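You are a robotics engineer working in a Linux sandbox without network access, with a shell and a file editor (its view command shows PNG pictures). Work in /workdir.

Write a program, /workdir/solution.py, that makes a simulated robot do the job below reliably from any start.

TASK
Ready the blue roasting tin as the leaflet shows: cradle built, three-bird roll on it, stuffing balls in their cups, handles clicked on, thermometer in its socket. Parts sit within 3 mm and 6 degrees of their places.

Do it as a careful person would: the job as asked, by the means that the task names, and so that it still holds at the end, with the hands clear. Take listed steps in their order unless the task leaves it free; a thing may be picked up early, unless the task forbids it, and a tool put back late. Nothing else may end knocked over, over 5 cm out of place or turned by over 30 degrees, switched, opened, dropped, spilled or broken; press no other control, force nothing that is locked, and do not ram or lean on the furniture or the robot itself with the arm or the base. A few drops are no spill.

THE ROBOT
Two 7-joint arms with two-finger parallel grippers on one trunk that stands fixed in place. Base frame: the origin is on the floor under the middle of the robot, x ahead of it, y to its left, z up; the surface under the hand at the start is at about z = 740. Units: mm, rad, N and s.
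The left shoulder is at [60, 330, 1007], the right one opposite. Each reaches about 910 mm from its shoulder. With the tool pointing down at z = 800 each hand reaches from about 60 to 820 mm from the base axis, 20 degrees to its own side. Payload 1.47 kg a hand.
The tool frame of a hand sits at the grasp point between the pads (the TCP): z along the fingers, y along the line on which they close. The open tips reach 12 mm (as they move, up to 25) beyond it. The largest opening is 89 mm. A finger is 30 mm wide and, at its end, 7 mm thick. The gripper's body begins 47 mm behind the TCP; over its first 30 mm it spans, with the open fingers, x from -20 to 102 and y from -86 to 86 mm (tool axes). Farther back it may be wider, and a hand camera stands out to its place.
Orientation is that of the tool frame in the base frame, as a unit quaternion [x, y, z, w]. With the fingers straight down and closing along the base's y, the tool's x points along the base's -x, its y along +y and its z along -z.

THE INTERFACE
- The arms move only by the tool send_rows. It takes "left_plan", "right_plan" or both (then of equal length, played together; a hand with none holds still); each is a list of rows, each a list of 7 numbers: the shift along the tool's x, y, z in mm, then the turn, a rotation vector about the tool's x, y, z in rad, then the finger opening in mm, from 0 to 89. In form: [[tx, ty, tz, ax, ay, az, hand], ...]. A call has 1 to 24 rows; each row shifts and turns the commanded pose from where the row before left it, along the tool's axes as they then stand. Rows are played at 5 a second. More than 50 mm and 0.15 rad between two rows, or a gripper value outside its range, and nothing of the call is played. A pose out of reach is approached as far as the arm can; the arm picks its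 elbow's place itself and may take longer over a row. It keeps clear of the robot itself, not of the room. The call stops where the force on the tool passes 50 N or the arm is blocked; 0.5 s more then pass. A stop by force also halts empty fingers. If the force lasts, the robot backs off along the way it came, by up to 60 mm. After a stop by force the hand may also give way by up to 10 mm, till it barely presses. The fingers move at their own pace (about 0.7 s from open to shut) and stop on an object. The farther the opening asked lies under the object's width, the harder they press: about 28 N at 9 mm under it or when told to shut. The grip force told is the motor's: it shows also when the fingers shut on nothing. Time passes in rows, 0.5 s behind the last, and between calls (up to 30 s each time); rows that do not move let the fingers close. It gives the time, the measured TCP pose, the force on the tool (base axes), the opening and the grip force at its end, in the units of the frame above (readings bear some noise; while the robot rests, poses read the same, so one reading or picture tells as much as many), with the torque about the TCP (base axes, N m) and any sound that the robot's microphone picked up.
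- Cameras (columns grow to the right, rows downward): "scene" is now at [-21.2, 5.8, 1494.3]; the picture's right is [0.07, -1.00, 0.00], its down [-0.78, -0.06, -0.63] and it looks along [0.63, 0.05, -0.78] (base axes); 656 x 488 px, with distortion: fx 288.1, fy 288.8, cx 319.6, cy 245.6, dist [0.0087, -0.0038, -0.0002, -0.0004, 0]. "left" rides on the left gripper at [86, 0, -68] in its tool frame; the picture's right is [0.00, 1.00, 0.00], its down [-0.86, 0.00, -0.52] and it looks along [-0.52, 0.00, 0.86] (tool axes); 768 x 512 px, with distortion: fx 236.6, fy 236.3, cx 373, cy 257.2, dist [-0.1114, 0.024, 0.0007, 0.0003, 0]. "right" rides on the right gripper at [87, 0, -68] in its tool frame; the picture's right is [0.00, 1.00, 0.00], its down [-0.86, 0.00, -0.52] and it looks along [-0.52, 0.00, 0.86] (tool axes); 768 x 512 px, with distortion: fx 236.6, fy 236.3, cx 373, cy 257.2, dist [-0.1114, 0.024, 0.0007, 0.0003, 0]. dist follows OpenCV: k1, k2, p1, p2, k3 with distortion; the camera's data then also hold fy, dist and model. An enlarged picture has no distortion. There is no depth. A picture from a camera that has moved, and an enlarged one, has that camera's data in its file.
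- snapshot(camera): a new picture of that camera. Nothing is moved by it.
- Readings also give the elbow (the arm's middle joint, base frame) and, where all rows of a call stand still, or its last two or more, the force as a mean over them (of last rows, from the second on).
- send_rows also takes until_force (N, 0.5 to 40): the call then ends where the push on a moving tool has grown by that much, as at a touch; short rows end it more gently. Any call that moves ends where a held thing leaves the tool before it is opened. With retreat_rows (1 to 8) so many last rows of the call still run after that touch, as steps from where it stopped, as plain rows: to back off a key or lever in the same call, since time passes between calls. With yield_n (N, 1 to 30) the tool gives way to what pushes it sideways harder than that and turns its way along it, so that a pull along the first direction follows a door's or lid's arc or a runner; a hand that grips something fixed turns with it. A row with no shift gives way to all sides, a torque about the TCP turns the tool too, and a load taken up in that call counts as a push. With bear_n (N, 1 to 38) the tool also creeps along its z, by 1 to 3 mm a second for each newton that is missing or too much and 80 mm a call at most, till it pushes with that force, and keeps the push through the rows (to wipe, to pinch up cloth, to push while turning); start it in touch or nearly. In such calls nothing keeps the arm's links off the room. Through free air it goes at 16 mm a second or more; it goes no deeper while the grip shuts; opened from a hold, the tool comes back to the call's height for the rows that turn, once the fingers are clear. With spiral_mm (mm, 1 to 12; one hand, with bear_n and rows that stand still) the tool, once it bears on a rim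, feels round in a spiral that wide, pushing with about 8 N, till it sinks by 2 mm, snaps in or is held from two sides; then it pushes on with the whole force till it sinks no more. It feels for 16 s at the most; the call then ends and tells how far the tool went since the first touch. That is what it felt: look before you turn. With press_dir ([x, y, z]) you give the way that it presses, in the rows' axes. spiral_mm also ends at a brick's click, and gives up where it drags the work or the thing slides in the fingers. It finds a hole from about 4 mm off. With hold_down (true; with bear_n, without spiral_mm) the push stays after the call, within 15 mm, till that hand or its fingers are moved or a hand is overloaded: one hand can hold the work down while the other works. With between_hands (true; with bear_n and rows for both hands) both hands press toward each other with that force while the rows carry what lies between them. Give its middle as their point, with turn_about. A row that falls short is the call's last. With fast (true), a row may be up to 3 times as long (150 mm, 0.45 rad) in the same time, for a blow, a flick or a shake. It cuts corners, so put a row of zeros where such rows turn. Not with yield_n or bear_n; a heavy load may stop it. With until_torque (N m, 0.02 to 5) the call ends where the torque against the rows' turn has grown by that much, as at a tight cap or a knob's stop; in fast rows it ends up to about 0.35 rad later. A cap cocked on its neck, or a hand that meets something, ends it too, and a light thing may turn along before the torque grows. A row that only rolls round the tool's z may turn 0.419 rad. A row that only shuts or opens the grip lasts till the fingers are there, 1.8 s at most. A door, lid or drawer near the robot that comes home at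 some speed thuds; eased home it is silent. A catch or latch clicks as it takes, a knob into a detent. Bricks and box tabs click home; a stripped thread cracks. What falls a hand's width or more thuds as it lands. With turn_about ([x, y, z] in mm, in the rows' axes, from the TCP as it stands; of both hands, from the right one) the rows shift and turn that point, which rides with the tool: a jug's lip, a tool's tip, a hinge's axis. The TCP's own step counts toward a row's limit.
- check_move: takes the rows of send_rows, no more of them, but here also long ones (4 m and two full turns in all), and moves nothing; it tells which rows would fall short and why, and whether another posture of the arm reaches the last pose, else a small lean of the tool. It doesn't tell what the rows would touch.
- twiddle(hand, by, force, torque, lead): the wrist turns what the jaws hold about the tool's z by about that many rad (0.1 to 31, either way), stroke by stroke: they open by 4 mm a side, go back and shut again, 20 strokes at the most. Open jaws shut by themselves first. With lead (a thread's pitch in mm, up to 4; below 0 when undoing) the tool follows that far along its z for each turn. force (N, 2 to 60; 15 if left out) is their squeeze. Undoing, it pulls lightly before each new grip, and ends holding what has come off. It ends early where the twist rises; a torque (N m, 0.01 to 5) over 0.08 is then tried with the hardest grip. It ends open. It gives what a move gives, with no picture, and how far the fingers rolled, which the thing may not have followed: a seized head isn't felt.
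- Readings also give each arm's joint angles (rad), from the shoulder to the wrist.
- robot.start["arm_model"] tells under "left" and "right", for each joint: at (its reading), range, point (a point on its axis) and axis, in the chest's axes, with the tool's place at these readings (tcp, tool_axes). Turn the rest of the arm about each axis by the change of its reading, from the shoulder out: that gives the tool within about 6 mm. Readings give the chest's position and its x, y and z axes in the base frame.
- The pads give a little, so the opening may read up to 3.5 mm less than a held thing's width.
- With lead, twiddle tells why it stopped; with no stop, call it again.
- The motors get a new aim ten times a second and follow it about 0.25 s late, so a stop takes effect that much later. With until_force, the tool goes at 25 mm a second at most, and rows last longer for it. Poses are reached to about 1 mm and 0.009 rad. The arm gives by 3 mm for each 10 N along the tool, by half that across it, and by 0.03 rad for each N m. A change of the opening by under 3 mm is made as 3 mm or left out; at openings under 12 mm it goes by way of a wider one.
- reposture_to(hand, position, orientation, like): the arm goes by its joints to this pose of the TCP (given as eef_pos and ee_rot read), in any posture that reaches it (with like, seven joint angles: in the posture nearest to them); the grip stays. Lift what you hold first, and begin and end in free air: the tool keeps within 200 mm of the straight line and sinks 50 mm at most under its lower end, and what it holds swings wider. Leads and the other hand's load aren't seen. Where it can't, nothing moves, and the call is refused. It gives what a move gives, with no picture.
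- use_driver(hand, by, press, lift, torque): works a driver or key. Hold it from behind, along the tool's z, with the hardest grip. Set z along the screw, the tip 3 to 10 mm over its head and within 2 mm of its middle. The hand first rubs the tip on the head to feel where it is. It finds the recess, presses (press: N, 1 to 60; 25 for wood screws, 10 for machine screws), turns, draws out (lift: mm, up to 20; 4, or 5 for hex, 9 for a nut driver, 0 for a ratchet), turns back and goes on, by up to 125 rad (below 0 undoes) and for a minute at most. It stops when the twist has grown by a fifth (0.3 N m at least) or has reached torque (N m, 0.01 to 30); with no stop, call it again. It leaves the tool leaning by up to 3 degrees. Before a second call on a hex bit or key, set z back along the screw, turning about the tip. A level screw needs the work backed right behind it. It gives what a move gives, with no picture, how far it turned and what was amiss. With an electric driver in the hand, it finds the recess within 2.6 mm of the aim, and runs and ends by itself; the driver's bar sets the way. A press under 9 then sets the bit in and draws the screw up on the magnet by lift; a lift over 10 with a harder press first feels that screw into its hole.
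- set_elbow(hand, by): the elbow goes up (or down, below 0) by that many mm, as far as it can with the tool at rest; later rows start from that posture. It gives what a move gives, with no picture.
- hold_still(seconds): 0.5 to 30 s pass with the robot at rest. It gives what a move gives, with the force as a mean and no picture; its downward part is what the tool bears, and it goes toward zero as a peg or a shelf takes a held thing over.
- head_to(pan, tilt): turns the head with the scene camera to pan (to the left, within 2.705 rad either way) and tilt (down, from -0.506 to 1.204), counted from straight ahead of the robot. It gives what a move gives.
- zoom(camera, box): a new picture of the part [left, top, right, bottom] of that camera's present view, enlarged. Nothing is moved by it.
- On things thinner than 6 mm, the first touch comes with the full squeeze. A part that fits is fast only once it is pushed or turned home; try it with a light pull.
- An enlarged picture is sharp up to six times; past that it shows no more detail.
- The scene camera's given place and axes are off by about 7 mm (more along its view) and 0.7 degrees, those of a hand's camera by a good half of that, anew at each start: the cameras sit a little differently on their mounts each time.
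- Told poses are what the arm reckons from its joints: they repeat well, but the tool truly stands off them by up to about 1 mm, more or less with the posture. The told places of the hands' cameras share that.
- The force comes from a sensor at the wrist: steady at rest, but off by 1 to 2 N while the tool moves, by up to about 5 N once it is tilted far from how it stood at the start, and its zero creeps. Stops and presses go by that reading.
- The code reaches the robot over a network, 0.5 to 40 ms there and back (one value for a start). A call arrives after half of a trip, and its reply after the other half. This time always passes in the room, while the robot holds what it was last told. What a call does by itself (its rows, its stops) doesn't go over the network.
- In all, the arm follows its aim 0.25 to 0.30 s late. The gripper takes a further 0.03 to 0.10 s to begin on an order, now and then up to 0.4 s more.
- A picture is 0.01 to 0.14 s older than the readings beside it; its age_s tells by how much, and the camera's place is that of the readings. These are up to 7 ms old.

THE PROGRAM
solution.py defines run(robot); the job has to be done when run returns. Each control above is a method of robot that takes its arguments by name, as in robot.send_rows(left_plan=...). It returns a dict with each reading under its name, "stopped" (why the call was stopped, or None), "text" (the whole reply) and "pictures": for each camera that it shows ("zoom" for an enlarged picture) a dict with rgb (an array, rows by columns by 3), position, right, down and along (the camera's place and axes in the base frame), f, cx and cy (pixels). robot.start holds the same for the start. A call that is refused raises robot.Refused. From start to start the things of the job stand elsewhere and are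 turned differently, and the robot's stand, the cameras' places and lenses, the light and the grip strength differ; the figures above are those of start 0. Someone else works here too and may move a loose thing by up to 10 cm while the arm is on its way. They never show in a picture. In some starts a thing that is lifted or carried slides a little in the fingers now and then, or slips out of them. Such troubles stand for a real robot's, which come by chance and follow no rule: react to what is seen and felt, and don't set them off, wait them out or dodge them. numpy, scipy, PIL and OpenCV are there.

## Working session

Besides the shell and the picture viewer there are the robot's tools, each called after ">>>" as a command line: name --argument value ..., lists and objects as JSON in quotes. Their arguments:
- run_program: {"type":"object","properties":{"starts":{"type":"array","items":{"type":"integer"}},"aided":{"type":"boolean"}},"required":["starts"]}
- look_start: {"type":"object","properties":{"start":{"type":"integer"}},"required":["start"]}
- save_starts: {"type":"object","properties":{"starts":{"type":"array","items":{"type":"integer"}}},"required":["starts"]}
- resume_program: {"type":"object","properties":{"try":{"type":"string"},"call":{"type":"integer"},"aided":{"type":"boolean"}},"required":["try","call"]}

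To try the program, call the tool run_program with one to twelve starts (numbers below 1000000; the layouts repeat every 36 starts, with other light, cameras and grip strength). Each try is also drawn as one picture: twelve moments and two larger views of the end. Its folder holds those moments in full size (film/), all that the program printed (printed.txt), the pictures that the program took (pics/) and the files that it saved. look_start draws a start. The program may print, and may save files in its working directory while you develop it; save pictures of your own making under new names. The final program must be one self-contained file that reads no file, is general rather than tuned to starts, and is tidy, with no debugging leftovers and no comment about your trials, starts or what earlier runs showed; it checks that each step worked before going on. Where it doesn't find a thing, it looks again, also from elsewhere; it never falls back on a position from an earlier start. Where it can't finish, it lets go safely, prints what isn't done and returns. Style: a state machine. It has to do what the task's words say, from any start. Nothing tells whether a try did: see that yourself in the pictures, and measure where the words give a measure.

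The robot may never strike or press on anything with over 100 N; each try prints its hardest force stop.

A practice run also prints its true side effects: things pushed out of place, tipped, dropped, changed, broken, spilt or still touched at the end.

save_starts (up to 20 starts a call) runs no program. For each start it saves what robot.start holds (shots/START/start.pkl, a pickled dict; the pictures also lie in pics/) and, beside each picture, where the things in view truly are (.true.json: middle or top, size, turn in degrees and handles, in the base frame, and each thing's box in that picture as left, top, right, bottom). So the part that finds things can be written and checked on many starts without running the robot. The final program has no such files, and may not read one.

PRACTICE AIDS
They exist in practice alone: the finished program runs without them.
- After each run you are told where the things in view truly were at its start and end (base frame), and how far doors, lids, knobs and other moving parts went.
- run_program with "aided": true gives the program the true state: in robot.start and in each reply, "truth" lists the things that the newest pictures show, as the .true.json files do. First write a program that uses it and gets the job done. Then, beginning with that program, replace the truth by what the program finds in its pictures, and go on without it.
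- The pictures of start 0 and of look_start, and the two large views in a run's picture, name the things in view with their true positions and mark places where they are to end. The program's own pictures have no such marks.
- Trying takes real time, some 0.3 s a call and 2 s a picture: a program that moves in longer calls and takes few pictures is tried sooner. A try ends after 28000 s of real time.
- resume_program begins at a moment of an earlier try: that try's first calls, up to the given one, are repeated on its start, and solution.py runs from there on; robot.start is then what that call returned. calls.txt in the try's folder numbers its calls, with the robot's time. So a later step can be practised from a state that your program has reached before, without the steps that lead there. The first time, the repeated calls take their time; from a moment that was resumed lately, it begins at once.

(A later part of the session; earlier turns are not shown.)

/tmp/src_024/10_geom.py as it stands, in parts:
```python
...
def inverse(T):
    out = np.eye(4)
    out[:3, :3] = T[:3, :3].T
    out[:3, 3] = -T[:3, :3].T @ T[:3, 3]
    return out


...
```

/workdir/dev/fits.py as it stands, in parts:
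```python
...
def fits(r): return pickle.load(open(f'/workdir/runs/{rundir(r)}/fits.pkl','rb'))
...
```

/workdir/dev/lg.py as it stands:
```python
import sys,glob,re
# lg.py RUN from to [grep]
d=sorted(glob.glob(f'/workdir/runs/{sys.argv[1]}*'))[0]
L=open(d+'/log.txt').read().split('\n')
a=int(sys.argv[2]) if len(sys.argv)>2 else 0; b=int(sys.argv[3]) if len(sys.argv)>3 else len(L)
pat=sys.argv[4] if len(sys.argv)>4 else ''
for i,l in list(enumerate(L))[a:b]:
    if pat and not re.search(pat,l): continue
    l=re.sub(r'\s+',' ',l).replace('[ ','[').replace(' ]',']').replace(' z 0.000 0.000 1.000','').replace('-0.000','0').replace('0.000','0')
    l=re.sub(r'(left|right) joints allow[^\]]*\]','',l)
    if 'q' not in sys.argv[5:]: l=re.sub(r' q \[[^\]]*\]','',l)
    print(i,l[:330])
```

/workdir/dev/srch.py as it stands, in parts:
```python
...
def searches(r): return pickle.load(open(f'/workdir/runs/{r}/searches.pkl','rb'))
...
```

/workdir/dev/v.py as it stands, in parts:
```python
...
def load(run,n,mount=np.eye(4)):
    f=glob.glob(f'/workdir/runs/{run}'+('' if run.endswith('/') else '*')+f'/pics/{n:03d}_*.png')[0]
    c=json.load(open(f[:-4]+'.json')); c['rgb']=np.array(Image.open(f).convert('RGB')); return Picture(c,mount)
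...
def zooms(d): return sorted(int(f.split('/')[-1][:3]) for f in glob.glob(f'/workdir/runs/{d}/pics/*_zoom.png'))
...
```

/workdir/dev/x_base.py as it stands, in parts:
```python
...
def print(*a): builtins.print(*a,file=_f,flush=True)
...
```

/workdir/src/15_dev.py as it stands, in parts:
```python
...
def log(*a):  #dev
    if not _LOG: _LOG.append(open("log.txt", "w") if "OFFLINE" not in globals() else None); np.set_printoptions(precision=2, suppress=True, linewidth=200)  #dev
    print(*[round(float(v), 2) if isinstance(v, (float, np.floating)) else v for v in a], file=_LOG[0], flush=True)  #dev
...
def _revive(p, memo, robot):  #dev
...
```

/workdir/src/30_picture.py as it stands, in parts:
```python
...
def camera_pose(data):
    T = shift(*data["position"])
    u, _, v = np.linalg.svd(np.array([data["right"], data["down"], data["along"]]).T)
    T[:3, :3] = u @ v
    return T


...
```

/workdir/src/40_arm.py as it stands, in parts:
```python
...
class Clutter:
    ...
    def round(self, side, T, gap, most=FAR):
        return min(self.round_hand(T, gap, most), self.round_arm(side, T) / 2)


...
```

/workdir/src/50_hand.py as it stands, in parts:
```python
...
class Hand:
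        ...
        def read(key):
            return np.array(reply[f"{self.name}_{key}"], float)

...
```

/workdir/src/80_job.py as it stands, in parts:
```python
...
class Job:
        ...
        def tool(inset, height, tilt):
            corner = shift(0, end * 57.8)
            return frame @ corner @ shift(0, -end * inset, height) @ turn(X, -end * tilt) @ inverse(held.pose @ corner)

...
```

View /workdir/m1.png

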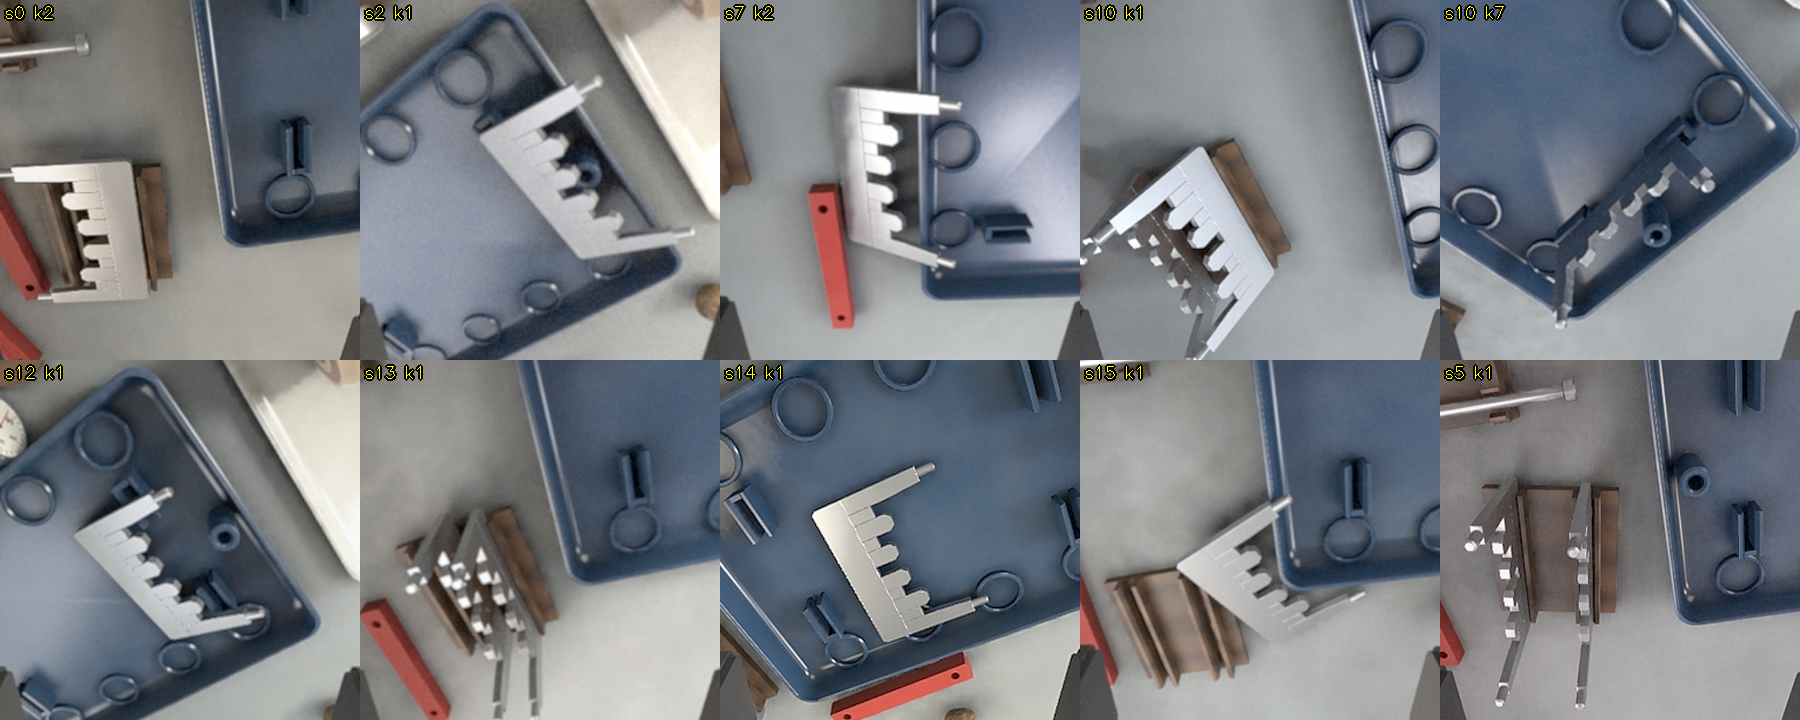

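```bash
cd /workdir
python3 dev/lg.py 026_start3 0 99999 "fit tin|seat height|^placed|^move" | sed -E 's/ z [-0-9. ]*\)/)/g; s/^[0-9]+ +//; s/fit tin (.*) moved \[(\S+) (\S+) (\S+) .* proof/tin \1 dz \4/; s/(\.[0-9])[0-9]/\1/g; s/\([0-9. -]+yaw[^)]*\) -> //' | sed -n '10,21p;62,80p' | cut -c1-100
```

```text
tin (517.5 159.1 740.4 yaw 0.8) dz 0.3 0.8
seat height 0.3 error [0.3 0.1]
tin (517.2 159.2 740.4 yaw 0.9) dz 0.4 0.8
placed frame [-0.3 -1.0 0. 0. 0. -0.0]
move left frame (422.4 157.8 787.7 yaw -89.2) True
move left frame (329.7 107.7 831.1 yaw -0.0) False
seat height -2.0 error [0.4 0.6]
move left frame (422.4 157.8 787.7 yaw -89.2) True
tin (517.3 159.4 740.1 yaw 0.9) dz 0.0 0.8
seat height 0.1 error [1.1 0.4]
tin (517.4 159.3 739.7 yaw 0.8) dz -0.2 0.8
placed frame [0.3 0.1 0. 0. 0. -0.1]
seat height 1.0 error [0.2 -0.0]
tin (516.9 159.7 740.4 yaw 1.1) dz 0.3 0.7
placed ball [-1.2 -0.6 0.1 0. 0. 0.]
move left ball (614.8 246.6 778.9 yaw -89.1) True
tin (517.3 159.2 740.6 yaw 0.8) dz 0.5 0.7
seat height 0.9 error [0.1 -0.4]
tin (517.3 159.2 740.5 yaw 0.9) dz 0.5 0.7
placed ball [-2.2 0.0 -0.0 0. 0. 0.]
move left ball (614.9 247.8 778.9 yaw -89.1) True
tin (517.5 159.1 740.7 yaw 0.8) dz 0.7 0.8
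seat height 0.3 error [0.9 0.4]
tin (517.5 158.9 740.7 yaw 0.7) dz 0.7 0.8
placed ball [-1.9 0.2 -0.2 0. 0. 0.]
move left ball (551.6 73.8 778.9 yaw -89.2) True
tin (516.9 160.0 740.3 yaw 1.1) dz 0.2 0.8
seat height -0.1 error [-0.3 -0.4]
tin (516.8 159.9 740.3 yaw 1.0) dz 0.3 0.8
placed ball [-1.3 -1.8 0.1 0. 0. 0.]
move left ball (550.9 78.5 778.9 yaw -81.0) True
```

```bash
cd /workdir && cat > dev/errs2.py <<'E'
import sys,re,glob,numpy as np
# errors that CHECK measured, in the tool's axes and in the base axes
rows=[]
for f in sorted(sum((glob.glob(f'/workdir/runs/{a}*/log.txt') for a in sys.argv[1:]),[])):
    st=None; run=f.split('/')[-2]
    for l in open(f):
        if l.startswith('=='): st=l.split()[1]
        m=re.match(r'move (\w+) (\w+) .* -> \((\S+) (\S+) (\S+) yaw (\S+) z (\S+) (\S+)',l)
        if m: hand,yaw,lean=m[1],np.radians(float(m[6])),np.array([float(m[7]),float(m[8])])
        m=re.match(r'seat height (\S+) error \[(.*)\]',l)
        if m: e=np.array(m[2].split(),float)
        m=re.match(r'  fit \w+ \(\S+ \S+ \S+ yaw (\S+)',l)
        if m: ty=np.radians(float(m[1]))
        m=re.match(r'placed (\w+) \[(.*)\]',l)
        if m and st=='CHECK':
            d=np.array(m[2].split(),float); R=lambda a:np.array([[np.cos(a),-np.sin(a)],[np.sin(a),np.cos(a)]])
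            w=R(ty)@d[:2]; t=R(-yaw)@(w-e); rows.append((run,m[1],*w,*e,*t,*(R(-yaw)@lean)))
for k in ('frame','rod','roll','ball','handle','thermometer'):
    a=np.array([r[2:] for r in rows if r[1]==k])
    if len(a): print(k,len(a),'base',a[:,:2].mean(0).round(1),a[:,:2].std(0).round(1),'seat',a[:,2:4].mean(0).round(1),a[:,2:4].std(0).round(1),'tool(net)',a[:,4:6].mean(0).round(1),a[:,4:6].std(0).round(1),'max',np.linalg.norm(a[:,:2],axis=1).max().round(1))
for run in sorted({r[0] for r in rows}):
    for k in ('rod','ball'):
        a=np.array([r[2:] for r in rows if r[1]==k and r[0]==run])
        if len(a)>2: print(run,k,len(a),'base',a[:,:2].mean(0).round(1),a[:,:2].std(0).round(1),'seat',a[:,2:4].mean(0).round(1),'tool(net)',a[:,4:6].mean(0).round(1),a[:,4:6].std(0).round(1))
E
python3 dev/errs2.py 026; python3 dev/lg.py 026_start3 0 99999 "in hand|^held" | sed -E 's/^[0-9]+ +//; s/(\.[0-9])[0-9]/\1/g' | sed -n '22,50p' | paste - - - | cut -c1-200
```

```text
frame 15 base [ 0.2 -0.2] [0.4 0.6] seat [ 0.2 -0.1] [0.5 0.4] tool(net) [ 0.1 -0. ] [0.5 0.7] max 1.2
rod 25 base [ 0.2 -0.4] [1.  0.8] seat [ 0.4 -0.3] [0.4 0.5] tool(net) [-0.3  0.2] [1.  0.7] max 2.4
roll 4 base [-0.3  0.6] [0.6 0.2] seat [-0.  0.] [0.4 0.1] tool(net) [ 0.1 -0. ] [1.  0.6] max 1.3
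ball 29 base [-0.4  0.1] [0.9 1.2] seat [ 0.  -0.1] [0.5 0.3] tool(net) [ 0.  -0.2] [0.7 1.4] max 2.4
handle 4 base [-0.6  0.1] [0.8 0.5] seat [ 0.3 -0.1] [0.2 0.1] tool(net) [-1. -0.] [0.9 0.2] max 1.7
thermometer 3 base [0.9 1.1] [0.6 1. ] seat [0.2 0.4] [0.3 0.2] tool(net) [-1.   0.3] [0.8 0.5] max 2.9
026_start11 rod 5 base [ 0.3 -0.3] [0.3 0.7] seat [ 0.6 -0.2] tool(net) [ 0.  -0.2] [0.8 0.6]
026_start13 rod 5 base [ 1.  -0.4] [0.2 0.7] seat [ 0.2 -0.4] tool(net) [0.1 0.8] [0.8 0.5]
026_start13 ball 9 base [ 0.4 -0.8] [0.6 0.6] seat [ 0.3 -0. ] tool(net) [ 0.  -0.7] [0.8 0.5]
026_start3 rod 6 base [-1.2  0. ] [0.8 0.7] seat [ 0.4 -0.1] tool(net) [-1.6  0.2] [0.5 0.4]
026_start3 ball 7 base [-1.5 -0.6] [0.7 0.7] seat [ 0.1 -0.1] tool(net) [ 0.4 -1.6] [0.6 0.8]
026_start4 rod 5 base [-0.  -1.3] [0.2 0.3] seat [ 0.4 -0.7] tool(net) [ 0.6 -0.5] [0.2 0.3]
026_start4 ball 13 base [-0.4  1.1] [0.6 1. ] seat [-0.2 -0.2] tool(net) [-0.2  1. ] [0.7 1.2]
026_start5 rod 4 base [ 1.3 -0. ] [0.1 0.6] seat [ 0.4 -0.2] tool(net) [-0.1  0.9] [0.2 0.1]
in hand [2.3 0.1 -1.2 0.5 0.0 0.3]	in hand [2.8 0.1 -2.1 0.5 -0.2 0.3]	in hand [2.4 0.1 -3.4 0.5 -1.2 0.3]
in hand [2.2 0.1 -2.6 0.5 -0.9 0.3]	in hand [2.2 0.1 -2.8 0.5 -0.9 0.3]	held [0.3 -0.7 0.5 -0.0 -0.1 0.0]
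in hand [1.1 -0.0 0.4 -0.0 -0.2 0.0]	in hand [0.8 -0.0 -0.4 -0.0 -0.1 0.0]	in hand [1.1 -0.0 -2.3 -0.0 -1.3 0.0]
in hand [1.3 -0.0 1.0 -0.0 -0.3 0.0]	in hand [1.0 -0.0 5.7 -0.0 2.0 0.0]	held [-0.0 0.1 0.1 -0.0 0.1 -0.1]
in hand [1.2 -0.0 0.0 -0.0 0.1 -0.0]	in hand [0.9 -0.0 -1.1 -0.0 0.1 -0.0]	in hand [1.5 -0.0 -3.8 -0.0 -1.6 -0.0]
in hand [1.5 -0.0 1.7 -0.0 0.2 -0.0]	in hand [1.2 -0.0 5.5 -0.0 2.0 -0.0]	held [0.2 1.0 0.3 -0.0 0.0 0.1]
in hand [0.7 -0.3 0.3 -0.0 0.0 0.1]	in hand [0.5 -0.3 -0.7 -0.0 -0.2 0.1]	in hand [1.1 -0.3 -2.8 -0.0 -1.6 0.1]
in hand [1.1 -0.3 1.9 -0.0 -0.0 0.1]	in hand [2.7 -0.3 6.9 -0.0 -0.4 0.1]	held [-0.1 0.0 -0.2 -0.0 -0.2 -0.0]
in hand [0.5 -0.3 -0.3 -0.0 -0.2 0.0]	in hand [0.9 -0.3 0.2 -0.0 -0.6 0.0]	in hand [0.7 -0.3 2.9 -0.0 0.5 0.0]
in hand [1.2 -0.3 1.0 -0.0 -0.6 0.0]	in hand [0.8 -0.3 2.8 -0.0 0.4 0.0]	
```

```bash
cd /workdir && python3 - <<'E'
import sys; sys.path.insert(0,'/workdir/dev')
from fits import *
for s in (3,4,5,11,13):
    F=pickle.load(open(f'/workdir/runs/026_start{s}/fits.pkl','rb'))
    A=np.array([np.r_[f[3][:3,3],np.degrees(f[3][:2,2]),f[2][0][:3,3]] for f in F if f[0]=='tin'][7:])
    print(s,len(A),'pos',A[:,:3].mean(0),A[:,:3].std(0),'tilt',A[:,3:5].mean(0),A[:,3:5].std(0))
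E
grep -h "^mount [lr]" runs/026_start{3,4,5}/log.txt | sed 's/.*] (/(/; s/tip.*//'; python3 dev/lg.py 026_start3 0 99999 "" | awk '/move left ball/{n++} n==2' | sed -n '/== CARRY/,/placed/p' | grep -v "zoom\|checkpoint" | sed -E 's/^[0-9]+ +//; s/ M \[[^]]*\]//' | cut -c1-150
```

```text
3 32 pos [517.3  159.33 740.18] [0.19 0.35 0.31] tilt [0.06 0.03] [0.08 0.06]
4 53 pos [564.47  60.13 740.18] [0.83 0.55 0.31] tilt [-0.03  0.03] [0.05 0.1 ]
5 12 pos [543.71  64.21 740.11] [0.23 0.23 0.24] tilt [ 0.02 -0.06] [0.02 0.07]
11 17 pos [664.49 111.05 740.34] [0.59 0.3  0.2 ] tilt [0.01 0.08] [0.09 0.04]
13 44 pos [565.08  59.83 740.04] [0.73 0.47 0.36] tilt [ 0.02 -0.02] [0.06 0.08]
(517.4 159.2 740.0 yaw 0.8 z 0.003 0.001 1.000) 
(518.6 159.6 740.0 yaw 0.6 z 0.002 0.000 1.000) 
(564.3 59.9 740.0 yaw -90.3 z -0.002 -0.001 1.000) 
(565.2 60.5 740.0 yaw -89.9 z 0.001 0.001 1.000) 
(543.9 64.3 740.0 yaw 89.4 z -0.000 -0.001 1.000) 
(543.2 62.6 740.0 yaw 89.6 z -0.001 0.000 1.000) 
== CARRY
play 24 {}
l t 993.5 [538.71 166.12 899.68] e [0.85 0.87 0.33 0.04 -0.36 -0.08] F [-0.6 0.1 -0.6] gap 29.9 3.9 
play 16 {}
l t 997.3 [614.75 247.4 829.38] e [0.08 0.12 0.04 0.07 -0.05 0.1] F [-0.4 0. -0.2] gap 29.9 3.5 
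fit tin (517.3 159.2 740.6 yaw 0.8 z 0.001 0 1.000) moved [0.15 -0.07 0.58 0.02 0.05 -0.14] proof 0.76
== SEAT
play 4 {}
l t 999.0 [615.15 246.9 803.48] e [-0.3 0.37 -0.06 0.07 -0.05 0.05] F [-0.6 0.2 -0.6] gap 29.9 3.8 
play 2 {}
l t 999.9 [615.05 246.9 803.38] e [-0.54 0.56 0.04 0.07 -0.05 0.05] F [-0.6 0.3 -0.5] gap 29.9 3.9 
play 2 {}
l t 1000.9 [615.15 246.9 803.38] e [-0.78 0.87 0.04 0.07 -0.05 0.05] F [-0.6 0.2 -0.4] gap 29.9 3.4 
play 2 {}
l t 1001.8 [613.95 247.4 803.18] e [-0.39 -0.15 0.23 0.07 -0.05 0.05] F [-0.5 0.1 -0.6] gap 29.9 3.4 
play 2 {}
l t 1002.8 [615.25 247. 803.18] e [-0.63 0.48 0.23 0.07 -0.05 0.05] F [-0.7 0. -0.5] gap 29.9 3.6 
play 24 {'until_force': 5}
l t 1008.1 [614.95 247. 784.58] e [-0.63 0.18 -0.17 0.07 -0.05 0.05] F [-0.5 -0.1 -0.3] gap 29.9 4.2 
entered at (0.0, 0.0)
play 13 {'until_force': 2}
l t 1010.3 [614.95 246.7 780.38] e [-0.92 0.2 -3.46 0.07 -0.05 0.05] F [-0.4 0.1 0.2] gap 29.9 3.6 stopped in row 8 (left hand): the force on the tool
seat height 0.96 error [0.17 -0.49]
== RELEASE
play 1 {}
l t 1011.2 [614.95 246.7 780.38] e [-0.93 0.18 -0. 0.07 -0.05 0.05] F [-0.7 0.3 -0.1] gap 37.2 0.1 
play 5 {}
l t 1012.8 [614.85 246.5 805.88] e [-1.07 0.22 -0.5 0.07 -0.05 0.05] F [-0.5 0.1 -0.2] gap 37.2 0.0 
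play 6 {}
l t 1014.5 [615.35 247.4 850.38] e [0.11 0.94 0.09 0.07 -0.05 0.05] F [-0.6 0.5 -0.3] gap 37.2 0.2 
== CHECK
play 6 {}
l t 1016.4 [614.35 317. 850.28] e [-0.29 0.98 0.35 0.07 -0.05 0.05] F [-0.5 -0.1 -0.3] gap 37.2 0.1 
fit tin (517.3 159.2 740.5 yaw 0.9 z 0.001 -0.001 1.000) moved [0.06 -0.11 0.53 0.03 0.05 -0.01] proof 0.78
fit ball (612.7 246.5 759.3 yaw 0.9) moved [-2.22 0.04 -0.05 0. 0. 0.] proof 1.0
placed ball [-2.22 0.04 -0.05 0. 0. 0.]
```

```bash
cd /workdir && python3 - <<'E'
import sys; sys.path.insert(0,'/workdir/dev')
from srch import *
for s in (3,5,13):
    r=f'026_start{s}'; L=open(f'/workdir/runs/{r}/log.txt').read().split('\n'); z=zooms(r)
    job=v._revive(pickle.load(open(f'/workdir/runs/{r}/state005.pkl','rb'))[2],{},R); H={h.name[0]:h for h in job.hands}
    D={'l':[],'r':[]}
    for l in L:
        m=re.match(r' +([lr]) t \S+ \[(.*?)\]',l)
        if m: side,pos=m[1],np.array(m[2].split(),float)
        m=re.match(r' +zoom (\d+)',l)
        if m and int(m[1])>25:
            c=json.load(open(glob.glob(f'/workdir/runs/{r}/pics/{z[int(m[1])]:03d}_*.json')[0])); T=camera_pose(c)@inverse(H[side].camera_on_tool)
            if T[2,3]<1150 and np.linalg.norm(T[:3,3]-pos)<20: D[side].append(T[:3,3]-pos)
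    print(s,[(k,len(d),np.mean(d,0),np.std(d,0)) for k,d in D.items() if d])
E
python3 dev/lg.py 026_start3 0 99999 "" | awk '/move left rod/{n++} n==3' | sed -n '/== AIM/,/placed/p' | grep -v "zoom\|checkpoint\|play" | sed -E 's/^[0-9]+ +//; s/ M \[[^]]*\]//; s/ e \[[^]]*\]//; s/ z [-0-9. ]*\)/)/g; s/stopped in.*/STOP/' | cut -c1-110 | head -48
```

```text
3 [('l', 185, array([-1.31,  0.19,  0.17]), array([0.49, 0.8 , 0.18]))]
5 [('l', 124, array([ 1.19,  0.12, -0.32]), array([0.5 , 0.65, 0.18]))]
13 [('l', 204, array([ 1.17, -0.2 , -0.13]), array([0.32, 0.43, 0.2 ])), ('r', 55, array([-0.87, -1.3 ,  0.01]), array([0.47, 0.16, 0.14]))]
== AIM
l t 459.9 [715.22 489.5 846.78] F [-0.2 0.1 0.1] gap 16.1 0.1 
l t 461.7 [670.02 493.9 850.38] F [-0.1 -0.1 0.3] gap 16.1 0.0 
l t 462.8 [668.82 493.9 850.08] F [-0.4 -0.2 0.1] gap 16.1 0.1 
fit rod (657.6 495.6 759.9 yaw 85.0) moved [0.67 3.58 0.37 -0. 0.2 -0.65] proof 0.75
fit rod (657.6 495.6 759.9 yaw 85.0) moved [0.68 3.57 0.37 -0. 0.26 -0.63] proof 0.75
== GRASP
l t 465.9 [662.23 495.5 811.78] F [-0.1 0. 0.2] gap 16.1 0.0 
fit rod (657.6 495.6 759.9 yaw 84.9) moved [0. 0.02 0. 0. -0. -0.12] proof 0.79
l t 468.8 [659.33 495.2 780.58] F [-0.2 0.3 0.2] gap 16.1 0.1 
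l t 469.8 [659.33 495.6 780.68] F [-0.2 -0.1 0.2] gap 6.8 28.3 
held [-0.09 0.12 0.18 -0.02 0.18 -0.14]
fit rod (656.6 495.7 760.2 yaw 84.9) moved [1.3 0.03 0.09 0. 0.08 -0.11] proof 0.65
in hand [1.25 -0.04 0.09 -0.02 0.1 -0.03]
== LIFT
l t 471.6 [659.53 495.7 830.37] F [0. 0. -0.5] gap 6.8 27.9 
fit rod (656.6 495.5 811.0 yaw 84.9) moved [-0.35 0. 1.23 -0. -0.01 0.] proof 0.58
in hand [0.9 -0.04 -1.14 -0.02 0.1 -0.03]
fit rod (656.9 495.5 813.8 yaw 85.1) moved [-0.34 -0. 3.98 0. 1.72 0.] proof 0.56
in hand [1.52 -0.04 -3.88 -0.02 -1.63 -0.03]
slid? [0.6 0.58 0.56]
== CARRY
l t 477.4 [517.8 138.05 872.17] F [-0.2 0.4 -0.5] gap 6.8 28.0 
l t 478.7 [517.8 138.05 851.27] F [-0.1 0. -0.6] gap 6.8 28.5 
fit tin (517.4 159.4 739.8 yaw 0.8) moved [0.02 0.05 -0.18 -0.05 -0.05 -0.01] proof 0.84
fit rod (517.4 138.3 828.9 yaw 0.7) moved [0.35 0. -1.67 -0. -0.18 -0.] proof 0.68
in hand [1.53 -0.04 1.76 -0.02 0.28 -0.03]
fit rod (517.7 138.3 825.1 yaw 0.7) moved [0.7 0. -5.49 -0. -1.95 -0.] proof 0.69
in hand [1.25 -0.04 5.59 -0.02 2.05 -0.03]
slid? [0.67 0.68 0.69]
== SEAT
l t 480.8 [517. 138.25 818.57] F [0. 0.1 -0.3] gap 6.8 27.6 
l t 481.8 [518.5 138.75 819.57] F [-0.1 0. -0.5] gap 6.8 28.4 
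l t 482.7 [517.1 138.45 819.17] F [0.2 0.1 -0.6] gap 6.8 27.9 
l t 483.7 [518.4 137.75 818.87] F [-0.2 0.2 -0.6] gap 6.8 28.0 
l t 484.6 [518.1 138.65 818.47] F [-0.1 -0.2 -0.7] gap 6.8 28.0 
l t 489.7 [518.6 138.65 801.17] F [-0.2 0.2 0.4] gap 6.8 27.9 STOP
seat height 0.39 error [0.84 0.31]
== RELEASE
l t 491.1 [517.5 138.65 801.37] F [-0.2 0.2 0.] gap 16.1 0.1 
l t 492.6 [518.2 138.95 826.07] F [0. 0.2 -0.1] gap 16.1 0.1 
l t 494.4 [517.7 138.85 871.57] F [-0.1 0.1 0.] gap 16.1 0.0 
== CHECK
l t 496.2 [518.1 93.45 871.07] F [0.1 0. -0.1] gap 16.1 0.0 
fit tin (517.2 159.3 739.8 yaw 0.9) moved [-0.21 -0.09 -0.23 -0.1 0.01 0.04] proof 0.81
fit rod (516.4 138.3 779.9 yaw 0.6) moved [-1.2 0.03 0. 0. 0. -0.21] proof 0.78
fit rod (516.4 138.2 780.9 yaw 0.6) moved [-1.19 -0.1 0.96 -0. 0.21 -0.21] proof 0.79
placed rod [-1.2 0.03 0. 0. 0. -0.21]
```

```bash
cd /workdir; ls; wc -l src/*.py; cat build.py; cat src/50_hand.py
```

```text
build.py
dev
m1.png
m2.png
mont.py
pics
runs
shots
solution.py
src
start0
    82 src/10_geom.py
    47 src/15_dev.py
   128 src/20_shape.py
   128 src/25_parts.py
   154 src/27_kinds.py
   210 src/30_picture.py
   205 src/35_find.py
   148 src/40_arm.py
   177 src/50_hand.py
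   244 src/60_world.py
   244 src/70_plan.py
   531 src/80_job.py
  2298 total
import glob,sys
final='final' in sys.argv
extra=[a for a in sys.argv[1:] if a.endswith('.py')]
files=sorted(glob.glob('/workdir/src/*.py'))
text=''.join(open(f).read() for f in files)
if final: text=''.join(l for l in text.splitlines(True) if not l.rstrip().endswith('#dev')).rstrip()+'\n'
text+=''.join('\n\n'+open(f).read() for f in extra)
compile(text,'solution.py','exec')
open('/workdir/solution.py','w').write(text); print(len(text.splitlines()),'lines')
# ---------------------------------------------------------------- cameras and hands

class Camera:
    """Takes enlarged pictures; mount corrects the camera's told pose."""

    def __init__(self, robot, name):
        self.robot, self.name = robot, name
        self.lens = robot.start["pictures"][name]
        self.mount = np.eye(4)

    def picture(self, pose, points):
        """A picture that holds the points, with the camera at pose."""
        size = np.array(self.lens["rgb"].shape[1::-1])
        local = carry(inverse(pose @ self.mount), points)
        plane = (local[:, :2] / np.maximum(local[:, 2:], 10)).clip(-1.6, 1.6)
        square = (plane ** 2).sum(1, keepdims=True).clip(0, 2.5)
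        k1, k2 = self.lens.get("dist", (0, 0))[:2]
        pixels = self.lens["f"] * plane * (1 + k1 * square + k2 * square ** 2) + [self.lens["cx"], self.lens["cy"]]
        low, high = pixels.min(0).clip(0, size), pixels.max(0).clip(0, size)
        half = size * np.clip(((high - low) / size).max(), 1 / 6, 0.98) / 2
        middle = ((low + high) / 2).clip(half, size - half)
        box = [int(v) for v in np.r_[middle - half, middle + half]]
        picture = Picture(self.robot.zoom(camera=self.name, box=box)["pictures"]["zoom"], self.mount)
        _CALLS[1] += 1; picture.number = _CALLS[1] - 1; _CALLS[0] += 1; log("    zoom", picture.number, box)  #dev
        return picture


def paced(path, speed):
    """One pose a row along the path; fast moves ease in and out."""
    steps = np.array([untwist(inverse(A) @ B) for A, B in zip(path, path[1:])])
    lengths = np.maximum(np.linalg.norm(steps[:, :3], axis=1), 5.5 * np.linalg.norm(steps[:, 3:], axis=1)) + 1e-6
    marks = np.r_[0, np.cumsum(lengths)]
    pace = np.ones(int(np.ceil(marks[-1] * 5 / speed)))
    if speed > 60 and marks[-1] > 8:
        pace = np.r_[0.25, 0.6, pace[1:], 0.6, 0.25]
    poses = []
    for mark in np.cumsum(pace) / pace.sum() * marks[-1]:
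        k = min(np.searchsorted(marks, mark), len(steps)) - 1
        poses.append(path[k] @ twist(steps[k] * (mark - marks[k]) / lengths[k]))
    return poses


class Hand:
    """One arm with its gripper and camera. aim is the commanded pose, pose the measured one.

    rest is out of the head's view of the table. Between there and gate the arm goes by its joints, which keeps the
    elbow off the wall. failures are poses at which something went wrong. tip is where the fingers truly stand in the
    told tool frame, and bias is how far off this arm reckons the tin."""

    def __init__(self, robot, name):
        self.robot, self.name = robot, name
        self.side = 1 if name == "left" else -1
        self.camera, self.tip = Camera(robot, name), np.eye(4)
        self.note(robot.start)
        self.aim, self.opening = self.pose, min(self.gap, 89.0)
        self.parked, self.failures, self.bias = False, [], np.eye(4)
        self.camera_on_tool = inverse(self.pose) @ camera_pose(self.camera.lens)
        self.rest = tool_pose((230, 360, 1200) if self.side > 0 else (260, -450, 1170), 0)
        self.gate = tool_pose((480, 280 * self.side, 940), 0)

    def note(self, reply):
        def read(key):
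            return np.array(reply[f"{self.name}_{key}"], float)

        told = shift(*read("eef_pos"))
        told[:3, :3] = Rotation.from_quat(read("ee_rot")).as_matrix()
        self.pose = told @ self.tip
        self.force, self.torque, self.joints = read("ft_force"), read("wrist_torque"), read("joint angles")
        self.gap, self.squeeze, self.elbow = float(read("finger_gap")), float(read("gripper_force")), read("elbow")
        self.stopped = reply["stopped"]
        self.snapped = any(line.startswith("heard") and "snap" in line for line in reply["text"].splitlines())
        log_reply(self, reply)  #dev

    def move_tip(self, by):
        self.tip, self.pose, self.aim = self.tip @ by, self.pose @ by, self.aim @ by
        self.camera_on_tool = inverse(by) @ self.camera_on_tool

    def play(self, poses, **options):
        """Passes through the poses, one a row. False if the move was cut short."""
        for first in range(0, len(poses), 24):
            path = [self.aim, *poses[first:first + 24]]
            steps = [untwist(inverse(A) @ B) for A, B in zip(path, path[1:])]
            told = (untwist(self.tip @ twist(step) @ inverse(self.tip)) for step in steps)
            rows = [[*step[:3].tolist(), *np.radians(step[3:]).tolist(), float(self.opening)] for step in told]
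            log("play", len(rows), options)  #dev
            self.aim = path[-1]  #dev
            self.note(self.robot.send_rows(**{self.name + "_plan": rows}, **options))
            self.aim = path[-1]
            if self.stopped:
                passed = (A @ twist(step * share) for A, step in zip(path, steps) for share in np.linspace(0, 1, 21))
                self.aim = min(passed, key=lambda T: sum(apart(T, self.pose)))
            if self.stopped or "until_force" not in options:
                self.track()
            if self.stopped:
                return False
        return True

    def track(self):
        """Rows are relative, so aim can drift from what the arm is really told: this keeps it near the measured pose."""
        error = untwist(inverse(self.aim) @ self.pose).reshape(2, 3)
        excess = (np.linalg.norm(error, axis=1, keepdims=True) - [[1.0], [0.55]]).clip(0)
        self.aim = self.aim @ twist((unit(error) * excess).ravel())

    def follow(self, legs, speed=200.0, **options):
        """Moves along the legs (lists of poses) at up to speed, in mm/s."""
        poses = [self.aim]
        for leg in legs:
            poses += paced([poses[-1], *leg], speed)
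        return self.play(poses[1:] + poses[-1:] * (not options), **options)

    def go(self, T, speed=120.0, **options):
        return self.follow([[T]], speed, **options)

    def feel(self, T, speed, force):
        """Moves to T, unless it meets something first. True if it did."""
        speed = max(speed, apart(self.aim, T)[0] / 4.6)
        return not self.go(T, speed, until_force=force)

    def press(self, force):
        """Pushes straight down in short steps till something snaps or the force is reached, and eases off again.

        The arm gives outward as it pushes, so the aim is drawn in to match. True if something snapped."""
        aim, start, free, snapped = self.aim, self.pose[:3, 3], self.force, False
        outward = unit((start - shoulder(self.side))[:2])
        for _ in range(16):
            if snapped or self.force[2] - free[2] > force:
                break
            aside = 0.3 * (self.force - free)[:2] - 0.5 * (self.pose[:3, 3] - start)[:2] - 0.75 * outward
            self.play([shift(*aside, -2.5) @ self.aim], until_force=40)
            snapped = self.snapped
        self.follow([[raised(aim, self.pose[2, 3] - start[2])]], 30, until_force=40)
        return snapped

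    def settle(self, T, within=0.25):
        """Goes to T and corrects what the arm falls short by sideways."""
        self.go(T, 60)
        for _ in range(4):
            error = T[:2, 3] - self.pose[:2, 3]
            if np.linalg.norm(error) > within:
                self.go(shift(*0.8 * error) @ self.aim)

    def open_to(self, opening):
        self.opening = float(np.clip(opening, 0, 89))
        self.play([self.aim])

    def pinch(self, opening):
        """Shuts the fingers on something soft, a little farther each time, till they hold it lightly."""
        for _ in range(4):
            self.open_to(opening)
            if self.squeeze > 2.3:
                break
            self.open_to(opening + 3.5)
            opening -= 1.1

    def swing_to(self, T):
        """Goes to T by the joints, into the elbow-up posture."""
        try:
            self.note(self.robot.reposture_to(hand=self.name, position=(T @ inverse(self.tip))[:3, 3].tolist(),
                                              orientation=Rotation.from_matrix(T[:3, :3]).as_quat().tolist(),
                                              like=posture(self.side, T)[0].tolist()))
        except self.robot.Refused as refusal:
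            log("REFUSED", refusal)  #dev
            return False
        self.aim = self.pose if self.stopped else T
        return not self.stopped

    def picture(self, points):
        """A picture of the points. It also tells where the tool stood, and the fingers as solids."""
        picture = self.camera.picture(self.pose @ self.camera_on_tool, points)
        picture.tool = picture.told @ inverse(self.camera_on_tool)
        fingers = Shape(mesh=100.0)
        for (low, high), k in itertools.product(finger_boxes(self.gap), (1, -1)):
            fingers.box(low * [1, k, 1], high * [1, k, 1])
        picture.screens = picture.fingers = list(fingers.solids_at(picture.tool))
        return picture
```

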